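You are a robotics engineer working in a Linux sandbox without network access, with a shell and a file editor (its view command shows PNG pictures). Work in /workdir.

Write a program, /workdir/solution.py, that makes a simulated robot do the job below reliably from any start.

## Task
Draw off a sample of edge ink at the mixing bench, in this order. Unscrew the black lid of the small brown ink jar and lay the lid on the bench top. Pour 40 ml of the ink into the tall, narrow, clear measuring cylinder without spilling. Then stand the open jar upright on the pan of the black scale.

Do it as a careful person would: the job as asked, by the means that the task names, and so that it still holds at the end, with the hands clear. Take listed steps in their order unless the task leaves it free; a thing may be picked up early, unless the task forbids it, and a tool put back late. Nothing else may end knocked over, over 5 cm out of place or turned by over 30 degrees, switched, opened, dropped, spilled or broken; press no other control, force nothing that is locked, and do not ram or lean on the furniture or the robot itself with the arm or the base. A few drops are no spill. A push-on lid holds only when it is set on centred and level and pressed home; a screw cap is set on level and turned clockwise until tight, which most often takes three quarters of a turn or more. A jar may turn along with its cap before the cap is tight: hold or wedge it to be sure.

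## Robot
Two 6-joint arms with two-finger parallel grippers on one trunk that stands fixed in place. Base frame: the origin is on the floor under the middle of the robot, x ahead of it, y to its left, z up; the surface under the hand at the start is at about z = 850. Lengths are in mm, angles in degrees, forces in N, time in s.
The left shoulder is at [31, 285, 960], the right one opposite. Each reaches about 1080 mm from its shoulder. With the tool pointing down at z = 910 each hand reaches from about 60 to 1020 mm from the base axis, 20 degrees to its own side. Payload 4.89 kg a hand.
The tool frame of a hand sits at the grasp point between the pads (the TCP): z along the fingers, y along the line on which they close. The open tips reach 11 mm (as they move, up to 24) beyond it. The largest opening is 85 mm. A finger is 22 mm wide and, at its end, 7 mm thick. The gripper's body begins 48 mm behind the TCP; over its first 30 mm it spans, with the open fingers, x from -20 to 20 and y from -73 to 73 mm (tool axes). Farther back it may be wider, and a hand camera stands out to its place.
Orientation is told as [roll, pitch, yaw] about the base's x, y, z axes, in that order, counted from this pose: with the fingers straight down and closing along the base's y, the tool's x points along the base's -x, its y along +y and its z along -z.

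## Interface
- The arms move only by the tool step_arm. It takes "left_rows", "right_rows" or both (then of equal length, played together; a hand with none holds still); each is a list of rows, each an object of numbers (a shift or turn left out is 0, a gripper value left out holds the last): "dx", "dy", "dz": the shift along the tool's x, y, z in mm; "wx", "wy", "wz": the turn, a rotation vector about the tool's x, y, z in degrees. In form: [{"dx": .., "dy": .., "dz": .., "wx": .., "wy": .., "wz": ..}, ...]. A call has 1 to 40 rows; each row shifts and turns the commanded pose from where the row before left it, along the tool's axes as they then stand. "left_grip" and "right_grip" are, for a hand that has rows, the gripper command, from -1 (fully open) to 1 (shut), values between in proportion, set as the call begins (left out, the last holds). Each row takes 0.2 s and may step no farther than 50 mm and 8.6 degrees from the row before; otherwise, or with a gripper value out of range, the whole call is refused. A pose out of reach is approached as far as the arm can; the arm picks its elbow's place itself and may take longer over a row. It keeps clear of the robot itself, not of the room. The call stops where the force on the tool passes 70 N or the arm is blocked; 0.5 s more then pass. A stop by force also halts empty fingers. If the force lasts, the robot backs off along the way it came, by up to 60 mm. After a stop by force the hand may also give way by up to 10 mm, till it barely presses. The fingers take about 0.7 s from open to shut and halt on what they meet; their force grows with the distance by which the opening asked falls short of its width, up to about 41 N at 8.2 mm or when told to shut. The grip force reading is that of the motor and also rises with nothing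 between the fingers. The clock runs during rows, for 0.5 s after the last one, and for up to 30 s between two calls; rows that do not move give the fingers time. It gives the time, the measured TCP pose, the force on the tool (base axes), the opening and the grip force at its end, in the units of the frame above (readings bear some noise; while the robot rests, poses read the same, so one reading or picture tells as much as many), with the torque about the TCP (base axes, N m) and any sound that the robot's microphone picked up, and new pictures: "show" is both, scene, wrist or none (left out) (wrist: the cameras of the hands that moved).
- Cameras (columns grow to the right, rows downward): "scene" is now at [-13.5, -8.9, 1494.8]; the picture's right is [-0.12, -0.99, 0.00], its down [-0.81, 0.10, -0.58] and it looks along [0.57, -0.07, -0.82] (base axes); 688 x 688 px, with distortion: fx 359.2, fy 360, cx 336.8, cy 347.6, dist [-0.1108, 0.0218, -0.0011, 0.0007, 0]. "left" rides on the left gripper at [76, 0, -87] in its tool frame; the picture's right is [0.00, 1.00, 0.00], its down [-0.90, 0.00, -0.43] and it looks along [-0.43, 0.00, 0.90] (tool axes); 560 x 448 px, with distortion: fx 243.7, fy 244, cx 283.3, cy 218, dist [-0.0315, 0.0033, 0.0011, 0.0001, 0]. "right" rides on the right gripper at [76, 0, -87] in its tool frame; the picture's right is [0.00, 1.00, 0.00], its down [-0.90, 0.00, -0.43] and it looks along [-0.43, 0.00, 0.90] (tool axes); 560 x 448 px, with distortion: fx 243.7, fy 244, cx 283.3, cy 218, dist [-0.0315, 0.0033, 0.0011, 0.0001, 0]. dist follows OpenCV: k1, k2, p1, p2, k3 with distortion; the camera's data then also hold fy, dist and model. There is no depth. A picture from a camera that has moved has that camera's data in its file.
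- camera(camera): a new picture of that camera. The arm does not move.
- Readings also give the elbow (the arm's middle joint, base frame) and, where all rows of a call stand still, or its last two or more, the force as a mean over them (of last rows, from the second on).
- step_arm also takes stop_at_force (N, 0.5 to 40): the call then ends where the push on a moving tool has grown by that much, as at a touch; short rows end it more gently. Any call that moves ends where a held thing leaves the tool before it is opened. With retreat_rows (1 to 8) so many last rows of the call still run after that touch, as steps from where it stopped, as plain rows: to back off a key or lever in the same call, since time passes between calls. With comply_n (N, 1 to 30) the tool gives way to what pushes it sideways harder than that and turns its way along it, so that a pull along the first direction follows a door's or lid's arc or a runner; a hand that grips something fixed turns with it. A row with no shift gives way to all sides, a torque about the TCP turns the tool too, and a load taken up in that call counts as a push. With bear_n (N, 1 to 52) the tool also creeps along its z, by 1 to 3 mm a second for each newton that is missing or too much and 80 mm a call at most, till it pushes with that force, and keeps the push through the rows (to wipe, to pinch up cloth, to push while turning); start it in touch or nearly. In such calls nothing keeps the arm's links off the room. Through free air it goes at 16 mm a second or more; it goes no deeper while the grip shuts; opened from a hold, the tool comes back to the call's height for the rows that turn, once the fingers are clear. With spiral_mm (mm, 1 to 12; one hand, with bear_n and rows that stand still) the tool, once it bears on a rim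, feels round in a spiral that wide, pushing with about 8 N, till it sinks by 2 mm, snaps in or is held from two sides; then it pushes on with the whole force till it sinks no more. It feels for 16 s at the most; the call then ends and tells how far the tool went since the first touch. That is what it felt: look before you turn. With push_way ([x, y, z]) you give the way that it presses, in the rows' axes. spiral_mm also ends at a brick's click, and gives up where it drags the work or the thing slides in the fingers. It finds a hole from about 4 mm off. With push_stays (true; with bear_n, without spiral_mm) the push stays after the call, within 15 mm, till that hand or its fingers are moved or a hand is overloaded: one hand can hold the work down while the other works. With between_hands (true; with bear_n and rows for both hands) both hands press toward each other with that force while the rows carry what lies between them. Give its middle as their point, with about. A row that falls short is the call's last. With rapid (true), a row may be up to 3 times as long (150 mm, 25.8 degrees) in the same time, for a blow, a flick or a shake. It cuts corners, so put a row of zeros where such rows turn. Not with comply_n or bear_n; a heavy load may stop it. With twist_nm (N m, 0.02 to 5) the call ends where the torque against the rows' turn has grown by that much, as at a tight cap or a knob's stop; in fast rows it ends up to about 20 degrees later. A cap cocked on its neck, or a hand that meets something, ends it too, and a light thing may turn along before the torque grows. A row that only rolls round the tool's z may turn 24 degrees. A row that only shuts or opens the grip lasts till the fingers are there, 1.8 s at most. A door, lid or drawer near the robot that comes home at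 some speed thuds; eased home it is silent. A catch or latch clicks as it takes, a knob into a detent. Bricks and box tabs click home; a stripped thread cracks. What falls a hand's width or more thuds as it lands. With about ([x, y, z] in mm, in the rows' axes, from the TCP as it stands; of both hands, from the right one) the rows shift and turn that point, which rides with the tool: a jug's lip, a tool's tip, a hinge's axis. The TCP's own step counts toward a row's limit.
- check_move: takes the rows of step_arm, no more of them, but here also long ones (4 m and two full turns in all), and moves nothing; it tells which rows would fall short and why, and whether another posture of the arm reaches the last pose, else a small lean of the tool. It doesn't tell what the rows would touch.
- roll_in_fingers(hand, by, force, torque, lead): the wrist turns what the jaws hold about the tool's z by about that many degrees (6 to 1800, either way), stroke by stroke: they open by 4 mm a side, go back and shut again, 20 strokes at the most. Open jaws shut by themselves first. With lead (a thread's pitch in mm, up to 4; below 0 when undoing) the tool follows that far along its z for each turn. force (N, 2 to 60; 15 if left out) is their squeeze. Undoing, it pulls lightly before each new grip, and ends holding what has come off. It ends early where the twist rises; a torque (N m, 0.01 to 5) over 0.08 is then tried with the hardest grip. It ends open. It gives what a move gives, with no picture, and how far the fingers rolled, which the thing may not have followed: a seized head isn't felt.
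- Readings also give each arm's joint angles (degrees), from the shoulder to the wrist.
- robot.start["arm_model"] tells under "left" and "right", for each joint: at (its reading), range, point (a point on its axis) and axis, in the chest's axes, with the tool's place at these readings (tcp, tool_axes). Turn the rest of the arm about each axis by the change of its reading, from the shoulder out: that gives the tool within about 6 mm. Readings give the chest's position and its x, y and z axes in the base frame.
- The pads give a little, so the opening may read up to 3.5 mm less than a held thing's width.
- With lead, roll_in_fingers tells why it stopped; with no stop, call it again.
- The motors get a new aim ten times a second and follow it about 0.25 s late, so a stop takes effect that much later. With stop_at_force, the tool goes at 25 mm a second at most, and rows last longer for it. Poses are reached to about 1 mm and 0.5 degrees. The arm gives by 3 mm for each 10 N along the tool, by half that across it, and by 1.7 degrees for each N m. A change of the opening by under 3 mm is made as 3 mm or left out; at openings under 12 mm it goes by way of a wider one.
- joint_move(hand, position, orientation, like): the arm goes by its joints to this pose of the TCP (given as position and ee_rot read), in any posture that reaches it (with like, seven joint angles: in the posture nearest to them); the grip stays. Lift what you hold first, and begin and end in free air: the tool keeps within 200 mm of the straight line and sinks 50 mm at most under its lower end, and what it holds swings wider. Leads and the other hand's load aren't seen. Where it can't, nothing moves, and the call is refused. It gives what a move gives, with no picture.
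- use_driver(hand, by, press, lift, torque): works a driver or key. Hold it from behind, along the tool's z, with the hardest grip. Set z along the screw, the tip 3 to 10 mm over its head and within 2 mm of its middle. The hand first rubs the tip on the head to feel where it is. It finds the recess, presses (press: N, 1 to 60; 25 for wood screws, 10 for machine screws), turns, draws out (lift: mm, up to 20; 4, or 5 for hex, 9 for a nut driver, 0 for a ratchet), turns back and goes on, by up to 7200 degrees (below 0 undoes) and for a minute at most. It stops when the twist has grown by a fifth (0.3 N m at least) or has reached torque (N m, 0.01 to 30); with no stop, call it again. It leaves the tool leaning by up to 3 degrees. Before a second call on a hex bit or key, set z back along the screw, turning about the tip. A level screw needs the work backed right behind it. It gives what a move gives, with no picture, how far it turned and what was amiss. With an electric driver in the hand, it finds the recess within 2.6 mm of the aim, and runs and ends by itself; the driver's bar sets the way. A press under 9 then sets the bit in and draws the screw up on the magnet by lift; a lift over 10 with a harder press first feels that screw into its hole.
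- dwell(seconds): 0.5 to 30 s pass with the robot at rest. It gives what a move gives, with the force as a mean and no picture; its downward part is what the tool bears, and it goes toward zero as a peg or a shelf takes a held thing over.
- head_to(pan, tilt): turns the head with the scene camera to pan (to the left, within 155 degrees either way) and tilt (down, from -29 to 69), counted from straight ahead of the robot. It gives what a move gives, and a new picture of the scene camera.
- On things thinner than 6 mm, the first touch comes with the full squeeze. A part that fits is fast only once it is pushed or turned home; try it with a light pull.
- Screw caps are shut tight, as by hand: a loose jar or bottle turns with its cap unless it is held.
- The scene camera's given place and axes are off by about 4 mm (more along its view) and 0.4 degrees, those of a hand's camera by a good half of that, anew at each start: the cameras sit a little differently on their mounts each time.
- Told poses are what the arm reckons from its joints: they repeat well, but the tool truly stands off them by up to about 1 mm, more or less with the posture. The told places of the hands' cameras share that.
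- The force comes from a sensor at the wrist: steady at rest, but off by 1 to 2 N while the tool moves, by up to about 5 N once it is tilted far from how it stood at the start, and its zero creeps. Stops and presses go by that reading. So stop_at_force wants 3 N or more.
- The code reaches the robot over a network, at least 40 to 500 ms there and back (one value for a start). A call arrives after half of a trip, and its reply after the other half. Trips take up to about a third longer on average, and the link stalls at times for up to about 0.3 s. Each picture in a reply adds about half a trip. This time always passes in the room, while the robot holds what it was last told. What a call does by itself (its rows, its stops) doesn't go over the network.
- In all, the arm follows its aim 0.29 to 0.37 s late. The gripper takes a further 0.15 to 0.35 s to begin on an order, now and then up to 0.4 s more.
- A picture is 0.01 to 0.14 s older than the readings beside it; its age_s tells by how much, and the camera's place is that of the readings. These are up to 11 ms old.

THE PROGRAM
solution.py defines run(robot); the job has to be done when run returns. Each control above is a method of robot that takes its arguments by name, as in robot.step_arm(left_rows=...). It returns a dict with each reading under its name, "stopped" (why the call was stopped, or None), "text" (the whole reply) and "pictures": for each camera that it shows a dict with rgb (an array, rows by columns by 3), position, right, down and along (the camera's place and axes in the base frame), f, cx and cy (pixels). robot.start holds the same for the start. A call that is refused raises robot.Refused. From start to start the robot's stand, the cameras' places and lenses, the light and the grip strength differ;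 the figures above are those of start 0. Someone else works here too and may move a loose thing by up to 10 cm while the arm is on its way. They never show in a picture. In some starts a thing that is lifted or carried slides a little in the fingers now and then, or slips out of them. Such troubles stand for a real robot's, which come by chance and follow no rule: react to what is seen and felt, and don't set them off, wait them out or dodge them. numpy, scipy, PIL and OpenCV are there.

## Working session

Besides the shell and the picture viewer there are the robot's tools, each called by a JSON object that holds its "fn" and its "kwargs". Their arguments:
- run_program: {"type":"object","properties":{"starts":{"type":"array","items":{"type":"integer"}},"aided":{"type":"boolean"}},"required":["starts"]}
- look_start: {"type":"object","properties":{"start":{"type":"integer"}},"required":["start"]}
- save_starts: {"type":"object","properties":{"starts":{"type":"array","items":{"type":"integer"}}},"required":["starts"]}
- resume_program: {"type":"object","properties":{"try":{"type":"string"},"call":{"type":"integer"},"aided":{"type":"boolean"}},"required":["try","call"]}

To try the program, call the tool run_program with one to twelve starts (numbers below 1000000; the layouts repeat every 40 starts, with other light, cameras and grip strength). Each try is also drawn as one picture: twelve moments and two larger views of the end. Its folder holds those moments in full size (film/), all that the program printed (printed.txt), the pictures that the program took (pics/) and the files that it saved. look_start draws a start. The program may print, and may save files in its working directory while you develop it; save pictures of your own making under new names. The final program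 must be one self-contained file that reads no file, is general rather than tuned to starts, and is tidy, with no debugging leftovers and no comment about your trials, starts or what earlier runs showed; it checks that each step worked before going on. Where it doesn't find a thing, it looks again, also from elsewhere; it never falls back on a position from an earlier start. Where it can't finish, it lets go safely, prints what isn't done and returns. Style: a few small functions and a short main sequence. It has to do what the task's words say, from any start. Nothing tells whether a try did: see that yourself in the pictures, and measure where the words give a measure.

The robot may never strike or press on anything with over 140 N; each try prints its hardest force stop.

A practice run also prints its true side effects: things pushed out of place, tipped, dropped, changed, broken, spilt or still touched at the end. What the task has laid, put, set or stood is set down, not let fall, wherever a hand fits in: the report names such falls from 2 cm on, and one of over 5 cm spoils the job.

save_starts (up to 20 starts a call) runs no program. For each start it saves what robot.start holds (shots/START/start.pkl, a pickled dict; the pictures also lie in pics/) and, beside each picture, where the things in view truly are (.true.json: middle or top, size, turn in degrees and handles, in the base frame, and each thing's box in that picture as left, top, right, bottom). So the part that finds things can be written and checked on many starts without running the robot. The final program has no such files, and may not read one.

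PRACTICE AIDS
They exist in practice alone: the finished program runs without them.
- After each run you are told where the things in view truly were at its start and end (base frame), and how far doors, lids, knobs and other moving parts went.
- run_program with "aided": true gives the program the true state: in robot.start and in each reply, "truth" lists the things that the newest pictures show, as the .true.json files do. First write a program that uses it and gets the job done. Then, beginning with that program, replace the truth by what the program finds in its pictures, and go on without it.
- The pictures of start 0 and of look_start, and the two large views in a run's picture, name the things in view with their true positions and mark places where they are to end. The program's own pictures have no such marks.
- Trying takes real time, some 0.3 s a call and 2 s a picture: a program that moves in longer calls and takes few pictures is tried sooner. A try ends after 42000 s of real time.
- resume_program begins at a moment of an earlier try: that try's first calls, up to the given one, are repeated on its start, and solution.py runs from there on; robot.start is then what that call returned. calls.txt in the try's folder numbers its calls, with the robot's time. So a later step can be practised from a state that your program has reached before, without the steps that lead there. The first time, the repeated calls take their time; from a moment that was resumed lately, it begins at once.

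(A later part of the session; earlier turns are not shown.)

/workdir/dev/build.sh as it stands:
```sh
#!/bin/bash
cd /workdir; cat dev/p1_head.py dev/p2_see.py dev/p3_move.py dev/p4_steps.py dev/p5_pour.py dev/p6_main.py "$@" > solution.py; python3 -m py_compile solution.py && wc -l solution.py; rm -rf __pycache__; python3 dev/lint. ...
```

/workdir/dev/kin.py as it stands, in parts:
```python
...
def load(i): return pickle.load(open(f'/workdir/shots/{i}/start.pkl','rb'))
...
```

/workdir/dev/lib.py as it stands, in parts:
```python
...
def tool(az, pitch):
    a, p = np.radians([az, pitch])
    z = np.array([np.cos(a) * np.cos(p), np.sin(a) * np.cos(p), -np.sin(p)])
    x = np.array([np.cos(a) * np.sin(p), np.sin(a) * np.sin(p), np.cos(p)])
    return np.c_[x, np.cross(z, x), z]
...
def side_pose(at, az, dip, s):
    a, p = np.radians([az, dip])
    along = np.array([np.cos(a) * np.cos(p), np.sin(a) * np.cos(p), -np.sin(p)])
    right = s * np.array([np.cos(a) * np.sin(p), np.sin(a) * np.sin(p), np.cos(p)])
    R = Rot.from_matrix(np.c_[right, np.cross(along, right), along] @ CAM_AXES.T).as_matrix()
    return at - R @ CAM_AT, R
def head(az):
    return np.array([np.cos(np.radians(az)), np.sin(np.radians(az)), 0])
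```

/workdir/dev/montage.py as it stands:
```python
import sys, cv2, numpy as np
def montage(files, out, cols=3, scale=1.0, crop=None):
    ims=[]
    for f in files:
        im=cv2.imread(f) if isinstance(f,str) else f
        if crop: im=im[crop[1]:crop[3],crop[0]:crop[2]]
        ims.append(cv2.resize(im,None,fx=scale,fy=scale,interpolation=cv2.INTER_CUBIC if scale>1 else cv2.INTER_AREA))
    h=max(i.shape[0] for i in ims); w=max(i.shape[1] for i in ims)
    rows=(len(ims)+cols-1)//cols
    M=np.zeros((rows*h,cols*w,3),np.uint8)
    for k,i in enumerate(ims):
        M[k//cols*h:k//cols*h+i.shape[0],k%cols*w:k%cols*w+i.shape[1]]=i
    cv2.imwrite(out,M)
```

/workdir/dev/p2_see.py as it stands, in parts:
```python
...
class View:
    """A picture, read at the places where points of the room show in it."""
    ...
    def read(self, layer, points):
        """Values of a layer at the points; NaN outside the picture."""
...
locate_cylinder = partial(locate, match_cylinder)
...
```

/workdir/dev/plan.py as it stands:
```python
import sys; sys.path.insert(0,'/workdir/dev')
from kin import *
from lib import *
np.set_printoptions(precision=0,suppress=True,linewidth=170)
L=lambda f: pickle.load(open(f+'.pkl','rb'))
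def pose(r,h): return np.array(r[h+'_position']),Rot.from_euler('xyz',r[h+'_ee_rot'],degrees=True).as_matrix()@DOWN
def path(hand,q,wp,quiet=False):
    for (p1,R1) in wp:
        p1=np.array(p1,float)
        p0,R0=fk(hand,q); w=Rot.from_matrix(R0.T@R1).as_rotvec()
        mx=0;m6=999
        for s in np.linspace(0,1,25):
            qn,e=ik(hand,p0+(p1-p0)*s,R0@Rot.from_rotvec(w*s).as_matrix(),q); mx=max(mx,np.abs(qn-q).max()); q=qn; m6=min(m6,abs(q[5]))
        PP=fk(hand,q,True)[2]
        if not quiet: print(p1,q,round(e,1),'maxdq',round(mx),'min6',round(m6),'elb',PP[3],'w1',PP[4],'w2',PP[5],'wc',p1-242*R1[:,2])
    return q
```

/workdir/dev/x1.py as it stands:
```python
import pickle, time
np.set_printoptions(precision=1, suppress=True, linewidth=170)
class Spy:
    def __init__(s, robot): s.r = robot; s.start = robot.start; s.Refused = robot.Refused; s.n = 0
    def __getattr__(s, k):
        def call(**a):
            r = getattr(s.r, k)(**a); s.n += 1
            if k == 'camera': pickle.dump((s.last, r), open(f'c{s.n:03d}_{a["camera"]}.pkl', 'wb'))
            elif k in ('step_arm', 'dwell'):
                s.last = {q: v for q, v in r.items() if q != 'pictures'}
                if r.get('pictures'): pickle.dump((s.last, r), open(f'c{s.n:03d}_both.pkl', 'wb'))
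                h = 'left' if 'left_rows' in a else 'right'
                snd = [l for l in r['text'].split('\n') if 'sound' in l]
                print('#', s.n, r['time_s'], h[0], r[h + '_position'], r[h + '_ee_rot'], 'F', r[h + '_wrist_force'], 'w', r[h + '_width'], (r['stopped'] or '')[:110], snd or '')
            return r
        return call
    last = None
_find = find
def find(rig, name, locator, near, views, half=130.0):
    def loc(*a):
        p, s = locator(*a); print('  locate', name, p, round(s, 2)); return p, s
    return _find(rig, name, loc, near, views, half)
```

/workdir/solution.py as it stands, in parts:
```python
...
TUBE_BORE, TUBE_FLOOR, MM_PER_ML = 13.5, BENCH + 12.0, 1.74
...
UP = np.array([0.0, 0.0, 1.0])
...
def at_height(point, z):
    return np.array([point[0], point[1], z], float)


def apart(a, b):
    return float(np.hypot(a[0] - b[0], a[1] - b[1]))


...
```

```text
truly, at the start (base frame, mm): edge ink jar middle [270.0, 230.0, 887.0], turned -90.0 degrees; measuring cylinder middle [330.0, 30.0, 975.0], turned 90.0 degrees; mixing scale pan top [740.0, -118.0, 868.0], turned 180.0 degrees; edge ink jar lid middle [270.0, 230.0, 921.0], turned -90.0 degrees
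truly, at the end (base frame, mm): edge ink jar middle [735.0, -116.0, 905.0], turned -74.0 degrees; measuring cylinder middle [330.0, 30.0, 975.0], turned 90.0 degrees; mixing scale pan top [740.0, -118.0, 868.0], turned -180.0 degrees; mixing scale tare button middle [685.0, -14.0, 869.0], slid to -0.0 (shut 0.0, open 2.0); mixing scale middle [740.0, -100.0, 859.0], turned -180.0 degrees; cement can middle [500.0, -100.0, 915.0], turned -90.0 degrees; latex beaker middle [450.0, 130.0, 915.0], turned -90.0 degrees; mixing cup middle [400.0, -350.0, 895.0], turned -90.0 degrees; edge ink jar lid middle [421.0, -216.0, 857.0], turned 170.0 degrees; stirring stick middle [270.0, -500.0, 854.0], turned 98.0 degrees
truly, parts that move: mixing scale tare button slides from 0 (shut) to 2 (open) mm: -0 at the start, -0 to -0 on the way, -0 at the end
 
# 39 83.9 r [298.7, 201.5, 954.1] [0.2, -0.1, 99.9] F [-0.1, -0.5, -0.5] w 70.3  
# 40 89.0 r [298.7, 161.0, 1155.0] [0.2, -0.1, 99.9] F [-0.4, -0.2, -0.5] w 70.3  
# 41 92.7 r [419.7, -216.2, 1154.5] [0.2, -0.1, 40.2] F [-0.5, 0.3, -0.1] w 70.3  
# 42 97.0 r [420.4, -215.6, 891.8] [0.2, -0.1, 40.3] F [-0.6, -0.1, 0.4] w 70.3  
# 43 100.8 r [420.5, -215.3, 866.6] [0.2, -0.1, 40.3] F [-0.2, -0.3, 0.8] w 70.3 stopped in row 15 (right hand): the force on the tool changed by as much as was asked; the commanded pose now  
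# 44 102.3 r [420.5, -215.3, 866.6] [0.2, -0.1, 40.3] F [-0.2, -0.2, 0.5] w 85.2  
# 45 105.3 r [420.2, -215.0, 1155.7] [0.2, -0.1, 40.3] F [-0.1, -0.4, -0.2] w 85.2  
  locate laid lid [ 421.3 -216.3  864. ] 0.9
held [ 35.   -1.4 -11.8  16.5] 0.960302472114563
# 48 114.0 l [298.3, 199.7, 1155.2] [-1.0, 74.2, 59.0] F [-2.1, 1.0, -3.0] w 62.9  
# 49 116.9 r [331.1, -120.5, 1154.7] [-0.1, 0.2, 89.9] F [0.1, -0.7, 0.5] w 85.2  
  locate cylinder [331.3  28.  856. ] 0.52
# 51 120.5 l [376.9, 105.6, 1154.5] [-1.2, 74.2, 58.8] F [-2.2, 1.1, -3.3] w 62.9  
  locate cylinder [331.3  28.  856. ] 0.52
held [ 35.2  -1.1 -11.7  16.8] 1.0287611484527588
# 54 126.0 r [329.3, -300.1, 1199.3] [0.1, -0.1, -0.2] F [0.0, 0.3, 0.4] w 85.2  
  locate scale [ 736.2 -117.8  868. ] 0.72
# 56 131.5 l [676.6, 12.2, 1100.2] [-0.4, 74.0, 78.2] F [-1.7, 0.5, -3.2] w 62.9  
left (array([ 598.3, -200.1,  868. ]), np.float32(0.57925904)) scene (array([ 736.2, -117.8,  868. ]), np.float32(0.71376526))
# 59 136.1 l [736.0, -117.9, 989.2] [-0.3, 74.0, 78.3] F [-1.6, -0.1, -3.1] w 62.4  
left (array([ 699.7, -272.3,  868. ]), np.float32(0.5904663)) scene (array([ 745.2, -118.3,  868. ]), np.float32(0.7629683))
held [ 34.9  -0.7 -12.3  16.8] 1.0340173244476318
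# 62 139.0 l [734.9, -118.9, 946.5] [0.3, 73.3, 78.8] F [-1.3, 1.9, -3.4] w 62.4  
# 63 140.1 l [734.9, -118.8, 930.8] [0.3, 73.3, 78.8] F [-1.8, 1.1, -3.6] w 62.4  
# 64 144.1 l [735.1, -119.1, 904.5] [0.2, 73.4, 78.7] F [-1.4, 0.6, -1.5] w 62.4 stopped in row 16 (left hand): the force on the tool changed by as much as was asked; the commanded pose now l 
# 65 145.8 l [735.1, -119.1, 904.5] [0.2, 73.4, 78.7] F [-1.6, 0.8, -2.0] w 85.2  
# 66 148.3 l [734.7, -120.1, 1020.1] [0.2, 73.4, 78.7] F [-0.6, 1.0, -2.5] w 85.2  
# 67 150.4 l [685.5, 31.9, 1020.4] [-0.2, 73.2, 78.4] F [-1.7, 1.5, -2.6] w 85.2  
jar [(array([ 736.5, -117.8,  943. ]), np.float32(0.38376424)), (array([ 738.2, -115.5,  943. ]), np.float32(0.6098434))]

start 8: the program ran to its end; ended at 136 s after 66 calls; force stops 0; side effects: none; picture: runs/012_start8/film.png
truly, at the start (base frame, mm): edge ink jar middle [270.0, 180.0, 887.0], turned -90.0 degrees; measuring cylinder middle [330.0, -20.0, 975.0], turned 90.0 degrees; mixing scale pan top [740.0, -168.0, 868.0], turned 180.0 degrees; edge ink jar lid middle [270.0, 180.0, 921.0], turned -90.0 degrees; cement can middle [500.0, -150.0, 915.0], turned -90.0 degrees; latex beaker middle [450.0, 80.0, 915.0], turned -90.0 degrees
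truly, at the end (base frame, mm): edge ink jar middle [755.0, -170.0, 905.0], turned -78.0 degrees; measuring cylinder middle [330.0, -20.0, 975.0], turned 90.0 degrees; mixing scale pan top [740.0, -168.0, 868.0], turned -180.0 degrees; mixing scale tare button middle [685.0, -64.0, 869.0], slid to -0.0 (shut 0.0, open 2.0); mixing scale middle [740.0, -150.0, 859.0], turned -180.0 degrees; cement can middle [500.0, -150.0, 915.0], turned -90.0 degrees; latex beaker middle [450.0, 80.0, 915.0], turned -90.0 degrees; mixing cup middle [400.0, -400.0, 895.0], turned -90.0 degrees; edge ink jar lid middle [422.0, -268.0, 857.0], turned 169.0 degrees; stirring stick middle [270.0, -550.0, 854.0], turned 98.0 degrees
truly, parts that move: mixing scale tare button slides from 0 (shut) to 2 (open) mm: -0 at the start, -0 to -0 on the way, -0 at the end
.0, 0.4] w 70.5  
# 36 73.8 r [273.6, 175.8, 955.0] [0.2, -0.1, 99.9] F [-0.2, 0.7, -0.5] w 70.5  
# 37 78.8 r [273.4, 135.6, 1155.0] [0.2, -0.1, 99.9] F [-0.4, 0.9, -0.4] w 70.5  
# 38 82.5 r [420.5, -269.6, 1155.8] [-0.3, -0.3, 40.2] F [-1.2, 1.3, -0.5] w 69.9  
# 39 86.7 r [421.6, -268.2, 892.2] [-0.3, -0.3, 40.2] F [0.0, 1.0, 0.2] w 69.9  
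# 40 90.2 r [421.5, -268.3, 867.3] [-0.2, -0.2, 40.2] F [-0.5, 1.4, 1.5] w 69.9 stopped in row 15 (right hand): the force on the tool changed by as much as was asked; the commanded pose now  
# 41 91.6 r [421.4, -268.3, 867.3] [-0.2, -0.2, 40.2] F [-1.0, 0.9, 1.1] w 84.7  
# 42 94.3 r [421.3, -268.9, 1155.2] [-0.3, -0.3, 40.2] F [-0.3, 0.5, -0.4] w 84.7  
  locate laid lid [ 422.3 -273.3  864. ] 0.86
held [ 37.   -2.2 -17.1  16.7] 0.9669076800346375
# 45 102.3 l [271.6, 173.9, 1155.5] [0.1, 74.0, 59.9] F [0.2, 1.1, -0.2] w 62.9  
# 46 105.1 r [332.8, -172.7, 1154.8] [-0.3, 0.0, 89.8] F [-0.4, 0.7, -0.2] w 84.7  
  locate cylinder [333.  -21.7 856. ] 0.5
# 48 108.8 l [378.2, 56.2, 1154.4] [0.2, 74.0, 59.9] F [-0.4, 1.6, 0.4] w 62.9  
  locate cylinder [333.  -22.3 856. ] 0.5
held [ 37.1  -2.1 -17.2  16.6] 1.0183759927749634
# 51 113.5 r [330.4, -299.8, 1199.2] [0.3, 0.1, 0.1] F [-0.6, 1.6, 0.3] w 84.7  
  locate scale [ 758.2 -166.3  868. ] 0.61
# 53 119.0 l [698.4, -36.5, 1099.9] [-0.1, 73.9, 75.7] F [-0.8, 0.9, 0.1] w 62.9  
left (array([ 675.3, -188.8,  868. ]), np.float32(0.56597066)) scene (array([ 758.7, -166.8,  868. ]), np.float32(0.70895314))
# 56 122.8 l [757.7, -166.7, 990.3] [0.0, 73.9, 75.7] F [-1.0, 1.0, 0.3] w 61.9  
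left (array([ 752.8, -304.8,  868. ]), np.float32(0.6423365)) scene (array([ 757.2, -166.3,  868. ]), np.float32(0.84995323))
held [ 36.5  -2.2 -17.7  16.7] 1.0344069004058838
# 59 124.9 l [754.0, -172.1, 943.0] [0.6, 73.3, 76.3] F [-0.8, 0.6, 0.2] w 61.9  
# 60 125.9 l [754.8, -172.2, 927.6] [0.5, 73.3, 76.3] F [-0.4, 0.2, -0.1] w 61.9  
# 61 129.6 l [754.6, -172.5, 903.2] [0.0, 73.5, 75.7] F [-0.7, 0.7, 1.7] w 61.9 stopped in row 16 (left hand): the force on the tool changed by as much as was asked; the commanded pose now l 
# 62 131.0 l [754.6, -172.5, 903.2] [0.0, 73.5, 75.7] F [-0.8, 0.3, 1.7] w 85.1  
# 63 133.3 l [754.6, -172.7, 1019.9] [0.0, 73.5, 75.7] F [-0.5, 1.0, 1.0] w 85.1  
# 64 135.3 l [708.6, -16.7, 1020.5] [0.1, 73.4, 75.8] F [-0.8, 0.6, 1.3] w 85.1  
jar [(array([ 758.5, -168.7,  943. ]), np.float32(0.44924423)), (array([ 775.2, -169.3,  943. ]), np.float32(0.68292737))]

start 9: the program ran to its end; ended at 139 s after 66 calls; force stops 0; side effects: none; picture: runs/012_start9/film.png
truly, at the start (base frame, mm): edge ink jar middle [320.0, 180.0, 887.0], turned -90.0 degrees; measuring cylinder middle [380.0, -20.0, 975.0], turned 90.0 degrees; mixing scale pan top [790.0, -168.0, 868.0], turned -180.0 degrees; edge ink jar lid middle [320.0, 180.0, 921.0], turned -90.0 degrees; latex beaker middle [500.0, 80.0, 915.0], turned -90.0 degrees
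truly, at the end (base frame, mm): edge ink jar middle [802.0, -166.0, 905.0], turned -73.0 degrees; measuring cylinder middle [380.0, -20.0, 975.0], turned 90.0 degrees; mixing scale pan top [790.0, -168.0, 868.0], turned -180.0 degrees; mixing scale tare button middle [735.0, -64.0, 869.0], slid to -0.0 (shut 0.0, open 2.0); mixing scale middle [790.0, -150.0, 859.0], turned -180.0 degrees; cement can middle [550.0, -150.0, 915.0], turned -90.0 degrees; latex beaker middle [500.0, 80.0, 915.0], turned -90.0 degrees; mixing cup middle [450.0, -400.0, 895.0], turned -90.0 degrees; edge ink jar lid middle [469.0, -266.0, 857.0], turned 171.0 degrees; stirring stick middle [320.0, -550.0, 854.0], turned 98.0 degrees
truly, parts that move: mixing scale tare button slides from 0 (shut) to 2 (open) mm: -0 at the start, -0 to -0 on the way, -0 at the end
[0.5, 1.4, 0.6] w 70.3  
# 36 74.6 r [322.5, 175.4, 955.3] [0.1, 0.0, 100.0] F [0.2, 0.0, -0.1] w 70.3  
# 37 79.7 r [322.5, 134.5, 1155.0] [0.1, 0.1, 100.0] F [0.0, 0.2, -0.3] w 70.3  
# 38 83.5 r [467.7, -267.6, 1154.1] [0.2, 0.1, 40.1] F [0.1, 0.2, 0.2] w 70.3  
# 39 87.8 r [467.9, -267.2, 891.1] [0.2, 0.1, 40.1] F [0.0, -0.1, 0.3] w 70.3  
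# 40 91.4 r [467.8, -267.0, 869.1] [0.2, 0.1, 40.1] F [-0.1, 0.1, 0.4] w 70.3 stopped in row 15 (right hand): the force on the tool changed by as much as was asked; the commanded pose now  
# 41 92.8 r [467.8, -267.0, 869.2] [0.2, 0.1, 40.1] F [0.0, -0.3, 0.2] w 85.0  
# 42 95.6 r [466.6, -267.0, 1154.9] [0.2, 0.1, 40.1] F [0.1, 0.0, -0.1] w 85.0  
  locate laid lid [ 468.  -267.7  864. ] 0.87
held [ 37.    1.2 -12.8  16.7] 0.9631408452987671
# 45 103.9 l [320.6, 173.9, 1154.9] [-0.1, 74.0, 60.1] F [-2.2, 2.9, -1.9] w 62.6  
# 46 106.7 r [380.4, -171.8, 1154.7] [-0.2, -0.2, 89.9] F [0.3, -0.4, 0.1] w 85.0  
  locate cylinder [380.3 -23.  856. ] 0.51
# 48 110.6 l [426.3, 55.6, 1155.4] [-0.1, 74.0, 60.1] F [-2.6, 3.3, -1.6] w 62.6  
  locate cylinder [380.3 -23.3 856. ] 0.5
held [ 36.7   1.2 -12.6  16.8] 1.0158717632293701
# 51 115.6 r [329.7, -299.7, 1200.2] [0.0, -0.3, 0.0] F [0.0, -0.2, 0.5] w 85.0  
  locate scale [ 799.5 -168.5  868. ] 0.63
# 53 121.0 l [739.7, -38.6, 1099.7] [0.3, 74.2, 76.4] F [-2.0, 2.6, -1.1] w 62.6  
left (array([ 675.5, -275.3,  868. ]), np.float32(0.4990903)) scene (array([ 799.5, -168.5,  868. ]), np.float32(0.61497396))
# 56 125.2 l [799.6, -168.4, 989.0] [0.2, 74.2, 76.4] F [-1.7, 2.7, -0.8] w 62.6  
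left (array([ 755.9, -255.5,  868. ]), np.float32(0.55731153)) scene (array([ 798.5, -169. ,  868. ]), np.float32(0.7781362))
held [ 37.4   1.4 -12.9  16.1] 0.9998034238815308
# 59 127.6 l [800.5, -170.6, 944.1] [0.3, 73.7, 76.4] F [-1.4, 2.6, -1.0] w 62.6  
# 60 128.7 l [800.5, -171.0, 928.3] [0.4, 73.7, 76.5] F [-1.5, 2.7, -0.9] w 62.6  
# 61 132.4 l [800.9, -170.3, 903.4] [0.2, 73.8, 76.4] F [-1.6, 1.9, 1.3] w 62.6 stopped in row 16 (left hand): the force on the tool changed by as much as was asked; the commanded pose now l 
# 62 133.8 l [800.8, -170.3, 903.4] [0.2, 73.8, 76.4] F [-1.7, 2.5, 0.5] w 85.0  
# 63 136.3 l [801.0, -170.0, 1020.2] [0.2, 73.8, 76.3] F [-1.5, 2.3, -0.1] w 85.0  
# 64 138.3 l [748.5, -18.5, 1019.9] [0.1, 73.8, 76.4] F [-1.3, 2.4, 0.5] w 85.0  
jar [(array([ 801.8, -169.8,  943. ]), np.float32(0.48614752)), (array([ 810.5, -167.8,  943. ]), np.float32(0.6427379))]

start 10: the program ran to its end; ended at 163 s after 69 calls; force stops 0; side effects: none; picture: runs/012_start10/film.png
truly, at the start (base frame, mm): edge ink jar middle [270.0, 230.0, 887.0], turned -90.0 degrees; measuring cylinder middle [330.0, 30.0, 975.0], turned 90.0 degrees; mixing scale pan top [740.0, -118.0, 868.0], turned 180.0 degrees; edge ink jar lid middle [270.0, 230.0, 921.0], turned -90.0 degrees; cement can middle [500.0, -100.0, 915.0], turned -90.0 degrees; latex beaker middle [450.0, 130.0, 915.0], turned -90.0 degrees
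truly, at the end (base frame, mm): edge ink jar middle [732.0, -113.0, 905.0], turned -74.0 degrees; measuring cylinder middle [330.0, 30.0, 975.0], turned 90.0 degrees; mixing scale pan top [740.0, -118.0, 868.0], turned -180.0 degrees; mixing scale tare button middle [685.0, -14.0, 869.0], slid to -0.0 (shut 0.0, open 2.0); mixing scale middle [740.0, -100.0, 859.0], turned -180.0 degrees; cement can middle [500.0, -100.0, 915.0], turned -90.0 degrees; latex beaker middle [450.0, 130.0, 915.0], turned -90.0 degrees; mixing cup middle [400.0, -350.0, 895.0], turned -90.0 degrees; edge ink jar lid middle [421.0, -206.0, 857.0], turned 169.0 degrees; stirring stick middle [270.0, -500.0, 854.0], turned 98.0 degrees
truly, parts that move: mixing scale tare button slides from 0 (shut) to 2 (open) mm: -0 at the start, -0 to -0 on the way, -0 at the end
  
# 39 90.3 r [299.8, 199.8, 955.2] [0.2, -0.2, 100.1] F [-0.4, 0.1, -0.9] w 70.4  
# 40 95.6 r [300.0, 160.3, 1155.4] [0.2, -0.2, 100.1] F [-0.4, 0.1, -0.5] w 70.4  
# 41 99.3 r [416.6, -209.0, 1154.3] [0.0, 0.2, 40.0] F [-0.5, 0.7, -0.5] w 70.4  
# 42 103.8 r [417.5, -207.8, 892.4] [0.0, 0.2, 40.0] F [-0.3, 0.2, 0.3] w 70.4  
# 43 107.8 r [417.5, -207.8, 866.4] [0.0, 0.2, 40.0] F [-0.5, 0.1, 1.0] w 70.4 stopped in row 16 (right hand): the force on the tool changed by as much as was asked; the commanded pose now  
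# 44 109.4 r [417.5, -207.8, 866.4] [0.0, 0.2, 40.0] F [-0.5, 0.2, 0.6] w 85.3  
# 45 112.5 r [416.7, -208.4, 1154.8] [0.0, 0.2, 40.0] F [-0.4, 0.4, -0.7] w 85.3  
  locate laid lid [ 421.  -205.7  864. ] 0.89
held [ 34.9  -0.3 -12.5  16.4] 0.9787494540214539
# 48 121.6 l [297.5, 199.4, 1155.2] [-0.9, 73.8, 59.0] F [-1.4, -5.6, 0.2] w 62.9  
# 49 124.9 r [327.8, -120.6, 1154.5] [-0.3, -0.1, 90.0] F [0.1, 0.0, 0.2] w 85.3  
  locate cylinder [328.3  29.3 856. ] 0.54
# 51 128.5 l [373.0, 107.9, 1154.4] [-0.9, 73.8, 59.0] F [-1.6, -5.0, -0.1] w 62.9  
  locate cylinder [328.3  29.  856. ] 0.54
held [ 34.7  -0.2 -12.2  17. ] 0.9796861410140991
# 54 134.5 r [329.7, -300.1, 1199.7] [-0.2, -0.2, 0.0] F [-0.4, 0.3, -0.2] w 85.3  
  locate scale [ 730.5 -114.2  868. ] 0.68
# 56 140.3 l [670.7, 15.7, 1100.3] [0.7, 74.1, 79.3] F [-1.7, -5.0, 0.4] w 62.6  
left (array([ 614.7, -164.5,  868. ]), np.float32(0.534956)) scene (array([ 731. , -114.2,  868. ]), np.float32(0.6785922))
# 59 145.3 l [730.6, -113.6, 990.5] [0.4, 74.1, 79.1] F [-1.0, -5.0, 0.6] w 62.6  
left (array([ 692. , -251.5,  868. ]), np.float32(0.61207664)) scene (array([ 731.5, -114.2,  868. ]), np.float32(0.72567594))
held [ 34.2  -0.8 -12.1  16.7] 0.9776646494865417
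# 62 148.7 l [729.7, -115.6, 946.9] [-0.4, 73.3, 78.3] F [-1.1, -4.9, 0.8] w 62.6  
# 63 150.0 l [729.7, -115.8, 931.7] [-0.5, 73.4, 78.2] F [-1.3, -4.8, 1.0] w 62.6  
# 64 154.5 l [729.9, -116.3, 902.7] [-0.6, 73.5, 78.1] F [-1.7, -5.0, 3.3] w 62.6 stopped in row 18 (left hand): the force on the tool changed by as much as was asked; the commanded pose now l 
# 65 156.4 l [729.9, -116.4, 902.7] [-0.6, 73.5, 78.1] F [-1.7, -4.8, 2.5] w 85.3  
# 66 159.2 l [730.0, -116.3, 1019.2] [-0.5, 73.4, 78.2] F [-1.6, -4.8, 1.2] w 85.3  
# 67 161.4 l [679.4, 35.3, 1020.8] [-0.6, 73.5, 78.2] F [-1.4, -5.1, 2.2] w 85.3  
jar [(array([ 731.2, -113.5,  943. ]), np.float32(0.33166447)), (array([ 729.8, -109.8,  943. ]), np.float32(0.45816204))]

start 11: the program ran to its end; ended at 167 s after 79 calls; force stops 0; side effects: none; picture: runs/012_start11/film.png
truly, at the start (base frame, mm): edge ink jar middle [270.0, 180.0, 887.0], turned -90.0 degrees; measuring cylinder middle [330.0, -20.0, 975.0], turned 90.0 degrees; mixing scale pan top [740.0, -168.0, 868.0], turned -180.0 degrees; edge ink jar lid middle [270.0, 180.0, 921.0], turned -90.0 degrees; latex beaker middle [450.0, 80.0, 915.0], turned -90.0 degrees; cement can middle [500.0, -150.0, 915.0], turned -90.0 degrees
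truly, at the end (base frame, mm): edge ink jar middle [761.0, -168.0, 905.0], turned -79.0 degrees; measuring cylinder middle [330.0, -20.0, 975.0], turned 90.0 degrees; mixing scale pan top [740.0, -168.0, 868.0], turned -180.0 degrees; mixing scale tare button middle [685.0, -64.0, 869.0], slid to -0.0 (shut 0.0, open 2.0); mixing scale middle [740.0, -150.0, 859.0], turned -180.0 degrees; cement can middle [500.0, -150.0, 915.0], turned -90.0 degrees; latex beaker middle [450.0, 80.0, 915.0], turned -90.0 degrees; mixing cup middle [400.0, -400.0, 895.0], turned -90.0 degrees; edge ink jar lid middle [419.0, -263.0, 857.0], turned 169.0 degrees; stirring stick middle [270.0, -550.0, 854.0], turned 98.0 degrees
truly, parts that move: mixing scale tare button slides from 0 (shut) to 2 (open) mm: -0 at the start, -0 to -0 on the way, -0 at the end
[-0.7, 74.4, 59.3] F [-4.9, -1.2, 0.7] w 85.1  
# 47 105.3 l [270.0, 173.0, 1020.6] [-0.9, 74.2, 59.2] F [-4.9, -1.1, 0.2] w 85.1  
# 48 107.0 l [319.4, 256.9, 1020.2] [-0.1, 73.9, 60.1] F [-5.0, -1.6, 0.6] w 85.1  
# 49 110.2 r [271.8, 63.8, 1154.9] [0.0, 0.2, 90.0] F [-0.2, -0.3, 0.4] w 85.1  
  locate jar [275.3 178.3 925. ] 0.55
# 51 112.2 l [323.7, 261.9, 912.2] [-0.1, 74.0, 60.1] F [-5.0, -1.4, 1.0] w 85.1  
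  locate jar [275. 178. 925.] 0.56
# 53 115.5 l [301.5, 223.3, 899.9] [0.0, 73.9, 59.6] F [-4.7, -1.0, 1.2] w 85.1  
  locate jar [275.3 178.  925. ] 0.53
# 55 118.9 l [275.3, 176.9, 884.6] [0.2, 74.0, 60.2] F [-4.6, -0.8, 0.6] w 85.1  
# 56 121.2 l [275.3, 177.1, 884.6] [0.1, 73.9, 60.2] F [-4.4, -0.6, 1.2] w 62.3  
held [ 38.4   2.2 -12.6  16.8] 0.8499428033828735
# 58 129.3 l [275.6, 176.8, 1155.3] [0.1, 73.9, 60.2] F [-4.8, -1.6, -1.5] w 62.3  
# 59 132.1 r [332.0, -172.0, 1154.4] [0.1, -0.1, 90.0] F [-0.3, 0.7, -0.6] w 85.1  
  locate cylinder [332.  -22.7 856. ] 0.54
# 61 136.1 l [376.9, 55.0, 1154.9] [0.1, 73.9, 60.1] F [-4.6, -1.2, -0.7] w 61.9  
  locate cylinder [331.7 -23.  856. ] 0.54
held [ 34.3   1.9 -15.3  19.7] 0.9358690977096558
# 64 141.7 r [331.0, -299.4, 1199.7] [0.0, 0.0, 0.0] F [-0.4, 0.1, -0.6] w 85.1  
  locate scale [ 758.8 -164.3  868. ] 0.63
# 66 147.4 l [698.3, -34.1, 1098.7] [1.2, 74.0, 76.9] F [-5.0, -0.5, -0.7] w 61.9  
left (array([ 669.7, -183.1,  868. ]), np.float32(0.5966815)) scene (array([ 758.8, -164.3,  868. ]), np.float32(0.64861023))
# 69 151.8 l [759.4, -164.8, 989.9] [1.2, 74.0, 76.9] F [-4.7, -0.1, -0.6] w 61.9  
left (array([ 754.3, -240.7,  868. ]), np.float32(0.5753342)) scene (array([ 755.8, -164.3,  868. ]), np.float32(0.791445))
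held [ 20.5   1.9 -19.4  24.3] 0.9875900745391846
# 72 155.5 l [758.6, -173.5, 956.4] [0.2, 65.8, 75.9] F [-4.2, -0.2, -0.2] w 61.9  
# 73 156.5 l [758.6, -173.5, 941.5] [0.2, 65.9, 75.8] F [-4.1, -0.6, -0.4] w 61.9  
# 74 160.3 l [758.6, -174.3, 917.1] [0.2, 65.8, 75.8] F [-4.1, -0.6, 1.8] w 61.9 stopped in row 15 (left hand): the force on the tool changed by as much as was asked; the commanded pose now l 
# 75 162.0 l [758.6, -174.3, 917.0] [0.2, 65.8, 75.8] F [-4.0, -0.5, 1.1] w 85.1  
# 76 164.2 l [758.2, -174.0, 1019.1] [0.2, 65.8, 75.8] F [-4.1, -0.5, 0.4] w 85.1  
# 77 166.3 l [708.5, -14.7, 1019.6] [0.1, 65.9, 75.9] F [-4.1, -1.2, 0.8] w 85.1  
jar [(array([ 759.5, -167.7,  943. ]), np.float32(0.3930338)), (array([ 775.2, -165.3,  943. ]), np.float32(0.70585847))]

start 12: the program ran to its end; ended at 132 s after 66 calls; force stops 0; side effects: none; picture: runs/012_start12/film.png
truly, at the start (base frame, mm): edge ink jar middle [320.0, 180.0, 887.0], turned -90.0 degrees; measuring cylinder middle [380.0, -20.0, 975.0], turned 90.0 degrees; mixing scale pan top [790.0, -168.0, 868.0], turned 180.0 degrees; edge ink jar lid middle [320.0, 180.0, 921.0], turned -90.0 degrees; cement can middle [550.0, -150.0, 915.0], turned -90.0 degrees
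truly, at the end (base frame, mm): edge ink jar middle [786.0, -176.0, 905.0], turned -74.0 degrees; measuring cylinder middle [380.0, -20.0, 975.0], turned 90.0 degrees; mixing scale pan top [790.0, -168.0, 868.0], turned -180.0 degrees; mixing scale tare button middle [735.0, -64.0, 869.0], slid to -0.0 (shut 0.0, open 2.0); mixing scale middle [790.0, -150.0, 859.0], turned -180.0 degrees; cement can middle [550.0, -150.0, 915.0], turned -90.0 degrees; latex beaker middle [500.0, 80.0, 915.0], turned -90.0 degrees; mixing cup middle [450.0, -400.0, 895.0], turned -90.0 degrees; edge ink jar lid middle [475.0, -264.0, 857.0], turned 170.0 degrees; stirring stick middle [320.0, -550.0, 854.0], turned 98.0 degrees
truly, parts that move: mixing scale tare button slides from 0 (shut) to 2 (open) mm: -0 at the start, -0 to -0 on the way, -0 at the end
.1, 99.9] F [-0.1, 3.2, -0.5] w 70.4  
# 36 69.7 r [324.6, 173.4, 955.3] [0.0, 0.0, 99.7] F [0.6, 0.2, -0.3] w 70.4  
# 37 74.5 r [324.8, 134.3, 1155.5] [0.0, 0.0, 99.7] F [0.9, -0.1, -0.7] w 70.4  
# 38 78.2 r [469.8, -266.9, 1156.4] [0.0, 0.3, 40.1] F [0.5, 0.0, 0.0] w 70.4  
# 39 82.3 r [469.8, -267.6, 893.2] [-0.2, 0.0, 40.1] F [0.8, 0.4, 0.3] w 70.4  
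# 40 86.0 r [470.0, -267.7, 867.0] [-0.1, 0.0, 40.1] F [1.4, -0.1, 1.5] w 70.4 stopped in row 15 (right hand): the force on the tool changed by as much as was asked; the commanded pose now  
# 41 87.3 r [470.0, -267.7, 867.0] [-0.1, 0.0, 40.1] F [1.6, 0.0, 0.9] w 85.2  
# 42 90.0 r [470.1, -267.4, 1155.6] [-0.2, 0.0, 40.1] F [0.6, 0.0, -1.0] w 85.2  
  locate laid lid [ 475.7 -267.   864. ] 0.87
held [ 38.7  -0.1 -18.8  16.3] 0.8948076367378235
# 45 99.0 l [323.2, 172.6, 1155.3] [0.0, 74.0, 60.1] F [0.4, 0.5, -1.9] w 62.8  
# 46 101.7 r [381.8, -174.1, 1155.0] [0.0, -0.1, 89.9] F [1.1, -0.4, -0.2] w 85.2  
  locate cylinder [382.  -24.3 856. ] 0.51
# 48 105.4 l [427.4, 53.9, 1154.8] [0.0, 74.0, 60.1] F [0.3, 1.1, -1.4] w 62.8  
  locate cylinder [381.7 -24.3 856. ] 0.5
held [ 38.5  -0.2 -18.7  16.6] 0.9808728098869324
# 51 110.1 r [330.7, -299.2, 1200.2] [0.0, 0.1, 0.2] F [0.6, 0.4, 0.2] w 85.2  
  locate scale [ 786.7 -173.2  868. ] 0.6
# 53 115.1 l [726.3, -43.6, 1099.9] [0.8, 73.9, 76.6] F [0.4, 0.9, -0.9] w 62.8  
left (array([ 699.3, -186.1,  868. ]), np.float32(0.5705764)) scene (array([ 787.2, -173.7,  868. ]), np.float32(0.59368956))
# 56 118.9 l [786.9, -173.5, 989.9] [0.8, 73.9, 76.7] F [-0.3, 1.3, -0.9] w 62.8  
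left (array([ 788.8, -311.6,  868. ]), np.float32(0.5637454)) scene (array([ 794.2, -173.2,  868. ]), np.float32(0.6773705))
held [ 38.7  -0.4 -19.2  16.2] 0.9412762522697449
# 59 121.3 l [783.7, -180.8, 940.3] [0.9, 73.9, 76.7] F [0.3, 1.1, -0.8] w 62.8  
# 60 122.2 l [784.8, -180.6, 926.1] [0.7, 73.9, 76.6] F [0.1, 0.7, -1.2] w 62.8  
# 61 125.7 l [784.4, -180.4, 902.8] [0.7, 74.0, 76.6] F [0.5, 1.3, 0.9] w 62.8 stopped in row 15 (left hand): the force on the tool changed by as much as was asked; the commanded pose now l 
# 62 127.2 l [784.3, -180.4, 902.8] [-0.9, 73.8, 75.0] F [0.1, 0.8, 0.9] w 85.2  
# 63 129.4 l [784.9, -180.4, 1020.2] [-0.8, 73.7, 75.1] F [0.7, 0.9, -0.7] w 85.2  
# 64 131.6 l [737.3, -22.9, 1019.9] [-1.1, 73.9, 74.6] F [0.6, 0.4, 0.0] w 85.2  
jar [(array([ 786.7, -178.2,  943. ]), np.float32(0.475189)), (array([ 790.3, -181.2,  943. ]), np.float32(0.5723392))]
```

```bash
cd /workdir
sed -n 1,22p runs/012_start4/printed.txt | cut -c1-130; echo; grep -n "held\|left the" runs/012_start11/printed.txt | cut -c1-200; grep -c . runs/012_start*/printed.txt | tr '\n' ' '; grep -h "locate jar" runs/012_start*/printed.txt | awk '{print $NF}' | sort -n | sed -n '1p;$p'; grep -l sound runs/012_start*/printed.txt
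```

```text
  locate jar [271.  232.3 928. ] 0.57
  locate cylinder [331.3  34.7 856. ] 0.5
  locate scale [ 732.8 -112.8  868. ] 0.49
# 1 8.4 l [318.4, 314.8, 1020.3] [-0.1, 74.2, 59.7] F [2.9, 0.8, 3.0] w 85.1  
# 2 13.1 r [271.3, 122.6, 1154.6] [0.0, 0.1, 89.9] F [-0.6, 0.0, 0.1] w 85.1  
  locate jar [272. 224. 928.] 0.88
# 4 15.1 l [320.4, 306.8, 912.4] [-0.1, 74.3, 60.1] F [3.1, 0.6, 3.0] w 85.1  
  locate jar [272.3 224.  928. ] 0.86
# 6 18.2 l [298.4, 270.1, 900.2] [-0.1, 74.1, 60.1] F [3.0, 0.5, 3.0] w 85.1  
  locate jar [272.3 223.7 928. ] 0.8
# 8 21.8 l [272.0, 223.3, 885.1] [-0.1, 74.1, 60.1] F [3.0, 1.0, 2.7] w 85.1  
# 9 24.1 l [272.0, 223.4, 885.2] [0.7, 73.9, 60.6] F [3.0, 0.7, 2.7] w 62.8  
# 10 26.4 r [330.8, -75.5, 1154.5] [0.0, 0.0, 89.9] F [-0.4, 0.0, -0.2] w 85.1  
  locate cylinder [331.3  27.3 856. ] 0.54
# 12 28.2 l [272.2, 223.4, 896.6] [0.7, 73.9, 60.6] F [2.6, 0.5, 0.6] w 62.8  
# 13 29.7 l [297.8, 198.6, 897.0] [0.8, 73.9, 60.7] F [2.4, 1.2, 0.7] w 62.8  
# 14 31.0 l [297.8, 199.2, 896.4] [0.7, 73.9, 60.6] F [2.2, 0.6, 2.2] w 62.8 stopped in row 3 (left hand): the force on the tool c
# 15 34.6 r [299.0, 149.0, 1127.9] [0.0, 0.1, 20.1] F [-0.3, -0.1, -0.1] w 85.1  
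# 16 36.7 r [298.3, 199.6, 967.5] [0.0, 0.1, 20.2] F [-0.3, -0.1, -0.1] w 85.1  
# 17 39.2 r [298.2, 200.5, 934.5] [0.8, -0.2, 19.7] F [-1.9, 1.4, 8.1] w 85.7  
# 18 41.5 r [297.8, 200.9, 938.3] [1.4, -0.2, 20.1] F [-3.6, 2.0, 13.8] w 71.3  
# 19 44.0 r [300.2, 199.7, 939.6] [0.8, -0.2, 99.1] F [1.6, -3.0, 18.6] w 71.3  

47:held [ 37.6   2.  -16.5  15.2] 0.8605867624282837
48:# 45 101.2 l [270.8, 172.7, 973.7] [-0.7, 74.2, 59.3] F [-5.3, -1.3, 0.3] w 12.3 stopped in row 14 (left hand): the held thing left the tool; the commanded pose is now the measured one 
60:held [ 38.4   2.2 -12.6  16.8] 0.8499428033828735
66:held [ 34.3   1.9 -15.3  19.7] 0.9358690977096558
73:held [ 20.5   1.9 -19.4  24.3] 0.9875900745391846
runs/012_start1/printed.txt:70 runs/012_start10/printed.txt:70 runs/012_start11/printed.txt:80 runs/012_start12/printed.txt:67 runs/012_start2/printed.txt:67 runs/012_start3/printed.txt:69 runs/012_start4/printed.txt:73 runs/012_start5/printed.txt:68 runs/012_start6/printed.txt:67 runs/012_start7/printed.txt:70 runs/012_start8/printed.txt:67 runs/012_start9/printed.txt:67 0.53
0.88
```

```bash
cd /workdir && python3 - <<'E'
import sys,glob; sys.path.insert(0,'dev')
from montage import *
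from kin import *
A=[];B=[]
for i in range(1,13):
    fs=sorted(glob.glob(f'runs/012_start{i}/c*_left.pkl'))
    c=pickle.load(open(fs[-1],'rb'))[1]['pictures']['left']; A.append(c['rgb'][...,::-1].copy())
    c=pickle.load(open(fs[1],'rb'))[1]['pictures']['left']; B.append(c['rgb'][60:330,140:420,::-1].copy())
montage(A,'dev/m.png',4,0.6); montage(B,'dev/m2.png',6,0.8)
E
```

```text
(no output)
```

View /workdir/dev/m.png

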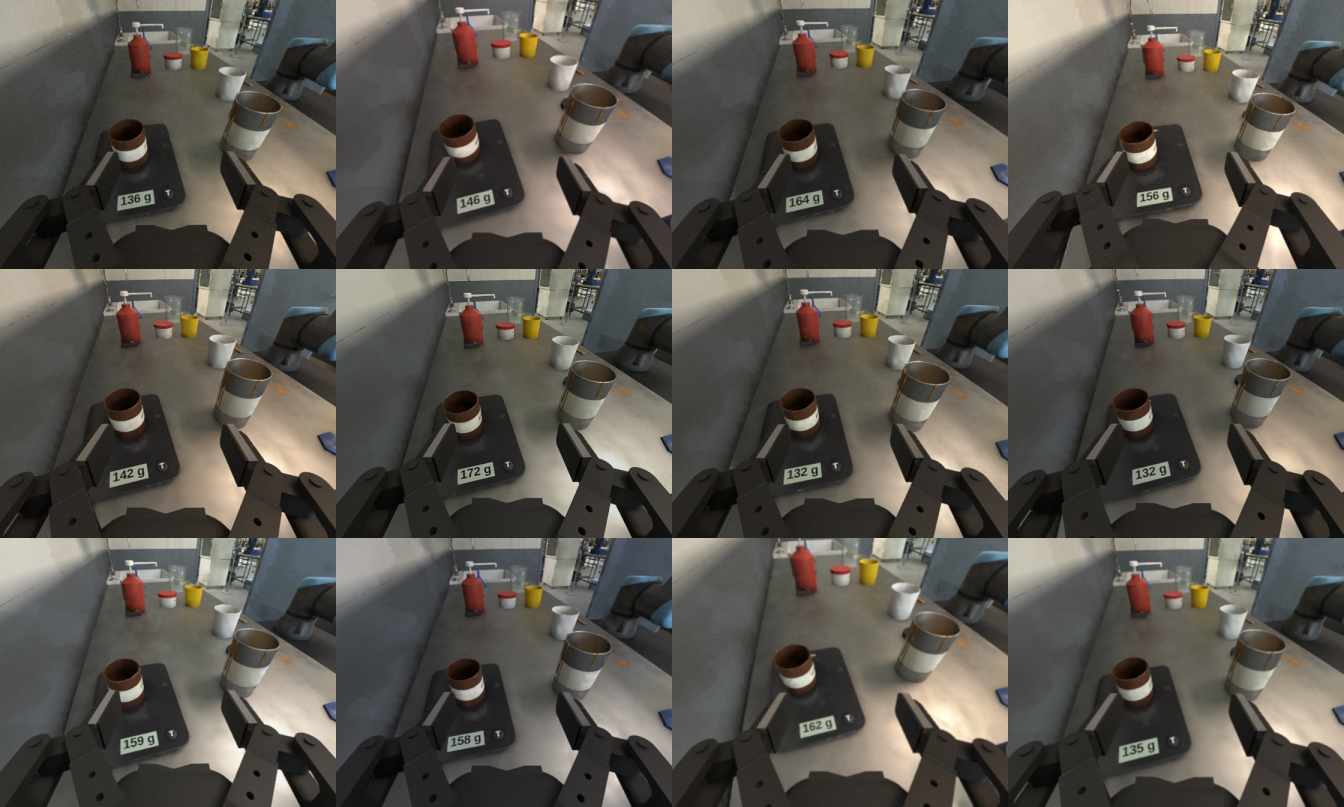

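```bash
cd /workdir
python3 - <<'E'
import sys; sys.path.insert(0,'dev')
from plan import *
np.set_printoptions(precision=2)
cyl=np.array([380,-20,1060.]); p,R=side_pose(cyl-190*head(100),100,20,1); print(p-cyl*(1,1,0)); print(R, np.degrees(np.arctan2(R[1,2],R[0,2])), np.degrees(np.arcsin(-R[2,2])))
r=pickle.load(open('runs/012_start1/c003_right.pkl','rb'))[1]; print({k:v for k,v in r.items() if k!='pictures'}, {k:v for k,v in r['pictures']['right'].items() if k in('age_s','time_s')}, r['pictures']['right'].keys())
np.set_printoptions(precision=0)
Q=np.array([[0,1,0],[-1,0,0],[0,0,1.]])
for Z in (Q,Q.T): print((tool(127,18)@Z*100).round().ravel())
for lay,(dx,dy) in enumerate([(0,0),(-50,50),(-50,0)]):
    c=np.array([380+dx,-20+dy,0.]); q=np.array(load(lay)['right_joint angles']); print(lay)
    q=path('right',q,[(c+(90,-243,1155),tool(-140,90)),(c+(0,-110,1155),tool(-90,90))],quiet=True)
    q=path('right',q,[(c+(45,-120,1155),R),(c+(45,-80,1025),R),(c+(45,-120,1155),R),((330,-300,1200),tool(180,90))])
E
```

```text
[  45.38  -78.75 1021.94]
[[-0.82 -0.06 -0.57]
 [-0.56  0.34  0.76]
 [ 0.15  0.94 -0.31]] 126.97986290313463 17.970880789355615
{'stopped': None, 'text': 'taken', 'taken': ''} {'age_s': 0.12} dict_keys(['position', 'right', 'down', 'along', 'f', 'cx', 'cy', 'fy', 'dist', 'model', 'age_s', 'rgb'])
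[-80. -19. -57. -60.  25.  76.   0.  95. -31.]
[ 80.  19. -57.  60. -25.  76.   0. -95. -31.]
0
[ 425. -140. 1155.] [ -4.   9.   0.  90.  35.  44. -62.] 0.0 maxdq 2 min6 44 elb [ 124. -418. 1380.] w1 [ 510. -447. 1319.] w2 [ 520. -321. 1319.] wc [ 563. -324. 1230.]
[ 425. -100. 1025.] [  0.  15.   0. 103.  56.  40. -59.] 0.0 maxdq 1 min6 40 elb [ 170. -412. 1370.] w1 [ 516. -411. 1188.] w2 [ 516. -284. 1188.] wc [ 563. -284. 1100.]
[ 425. -140. 1155.] [ -4.   9.   0.  90.  35.  44. -62.] 0.0 maxdq 1 min6 40 elb [ 124. -418. 1380.] w1 [ 510. -447. 1319.] w2 [ 520. -321. 1319.] wc [ 563. -324. 1230.]
[ 330. -300. 1200.] [ -3. -30.   0. 103.  73.  90.  -3.] 0.0 maxdq 4 min6 44 elb [-151. -402. 1328.] w1 [ 224. -422. 1442.] w2 [ 230. -295. 1442.] wc [ 330. -300. 1442.]
1
[ 375.  -90. 1155.] [  2.   3.   0.  97.  39.  39. -58.] 0.0 maxdq 3 min6 39 elb [  82. -412. 1384.] w1 [ 468. -402. 1317.] w2 [ 465. -275. 1317.] wc [ 513. -274. 1230.]
[ 375.  -50. 1025.] [  6.  10.   0. 109.  62.  35. -53.] 0.0 maxdq 1 min6 35 elb [ 136. -404. 1378.] w1 [ 474. -366. 1184.] w2 [ 460. -240. 1184.] wc [ 513. -234. 1100.]
[ 375.  -90. 1155.] [  2.   3.   0.  97.  39.  39. -58.] 0.0 maxdq 1 min6 35 elb [  82. -412. 1384.] w1 [ 468. -402. 1317.] w2 [ 465. -275. 1317.] wc [ 513. -274. 1230.]
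[ 330. -300. 1200.] [ -3. -30.   0. 103.  73.  90.  -3.] 0.0 maxdq 4 min6 39 elb [-151. -402. 1328.] w1 [ 224. -422. 1442.] w2 [ 230. -295. 1442.] wc [ 330. -300. 1442.]
2
[ 375. -140. 1155.] [ -5.   2.   0.  98.  36.  45. -62.] 0.0 maxdq 2 min6 45 elb [  74. -414. 1385.] w1 [ 459. -447. 1320.] w2 [ 470. -320. 1320.] wc [ 513. -324. 1230.]
[ 375. -100. 1025.] [  0.   9.   0. 111.  58.  40. -59.] 0.0 maxdq 1 min6 40 elb [ 125. -413. 1380.] w1 [ 466. -411. 1188.] w2 [ 466. -284. 1188.] wc [ 513. -284. 1100.]
[ 375. -140. 1155.] [ -5.   2.   0.  98.  36.  45. -62.] 0.0 maxdq 1 min6 40 elb [  74. -414. 1385.] w1 [ 459. -447. 1320.] w2 [ 470. -320. 1320.] wc [ 513. -324. 1230.]
[ 330. -300. 1200.] [ -3. -30.   0. 103.  73.  90.  -3.] 0.0 maxdq 3 min6 45 elb [-151. -402. 1328.] w1 [ 224. -422. 1442.] w2 [ 230. -295. 1442.] wc [ 330. -300. 1442.]
```

```bash
cd /workdir && cat >> dev/p2_see.py <<'E'


def read_level(view, empty, foot):
    """Millilitres in the cylinder, from how high its far wall has darkened since it was empty."""
    ahead = at_height(foot - view.place, 0) / apart(foot, view.place)
    turns, heights = np.radians(np.linspace(-45, 45, 13))[:, None, None], np.arange(-5, 110, 0.5)
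    wall = (at_height(foot, TUBE_FLOOR) + heights[:, None] * UP
            + TUBE_BORE * (np.cos(turns) * ahead + np.sin(turns) * np.cross(UP, ahead)))
    loss = empty.read("light", wall) - view.read("light", wall)
    inked = np.tanh((loss - 0.55) / 0.2)
    return max(0.0, np.percentile(heights[inked.cumsum(1).argmax(1)], 35)) / MM_PER_ML
E
dev/build.sh dev/x1.py dev/x2.py; cat > dev/t4.py <<'E'
import sys,time,pickle; sys.path.insert(0,'/workdir/dev'); sys.path.insert(0,'/workdir'); sys.dont_write_bytecode=True
import solution as S, numpy as np, cv2
from montage import montage
V=lambda n: S.View(pickle.load(open('runs/006_start0/'+n+'.pkl','rb'))['pictures']['right'])
e=V('r42a'); foot,s=S.locate_cylinder([e],np.array([380,-20,856.]),130); print(foot,s)
ims=[]
for n in ('r67b','r70a','r70b'):
    v=V(n); print(n,S.read_level(v,e,foot),S.read_level(v,e,np.array([380,-20,856.])))
    ahead=S.at_height(foot-v.place,0)/S.apart(foot,v.place)
    P=S.at_height(foot,862)+13.5*ahead+np.arange(130,-50,-.25)[:,None,None]*S.UP+np.arange(30,-30,-.25)[:,None]*np.cross(S.UP,ahead)
    ims+= [cv2.cvtColor(np.clip(np.exp(v.read('light',P))-8,0,255).astype(np.uint8),8), cv2.cvtColor(np.clip(100*(e.read('light',P)-v.read('light',P))+50,0,255).astype(np.uint8),8)]
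montage(ims[1:],'dev/m.png',5,0.8)
E
python3 dev/t4.py
```

```text
454 solution.py
unused: ['match_rim', 'read_level', 'time']
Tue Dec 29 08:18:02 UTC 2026
[379.  -22.3 856. ] 0.43594426
r67b 0.0 0.0
r70a 10.919540229885058 10.114942528735632
r70b 27.011494252873565 26.436781609195403
```

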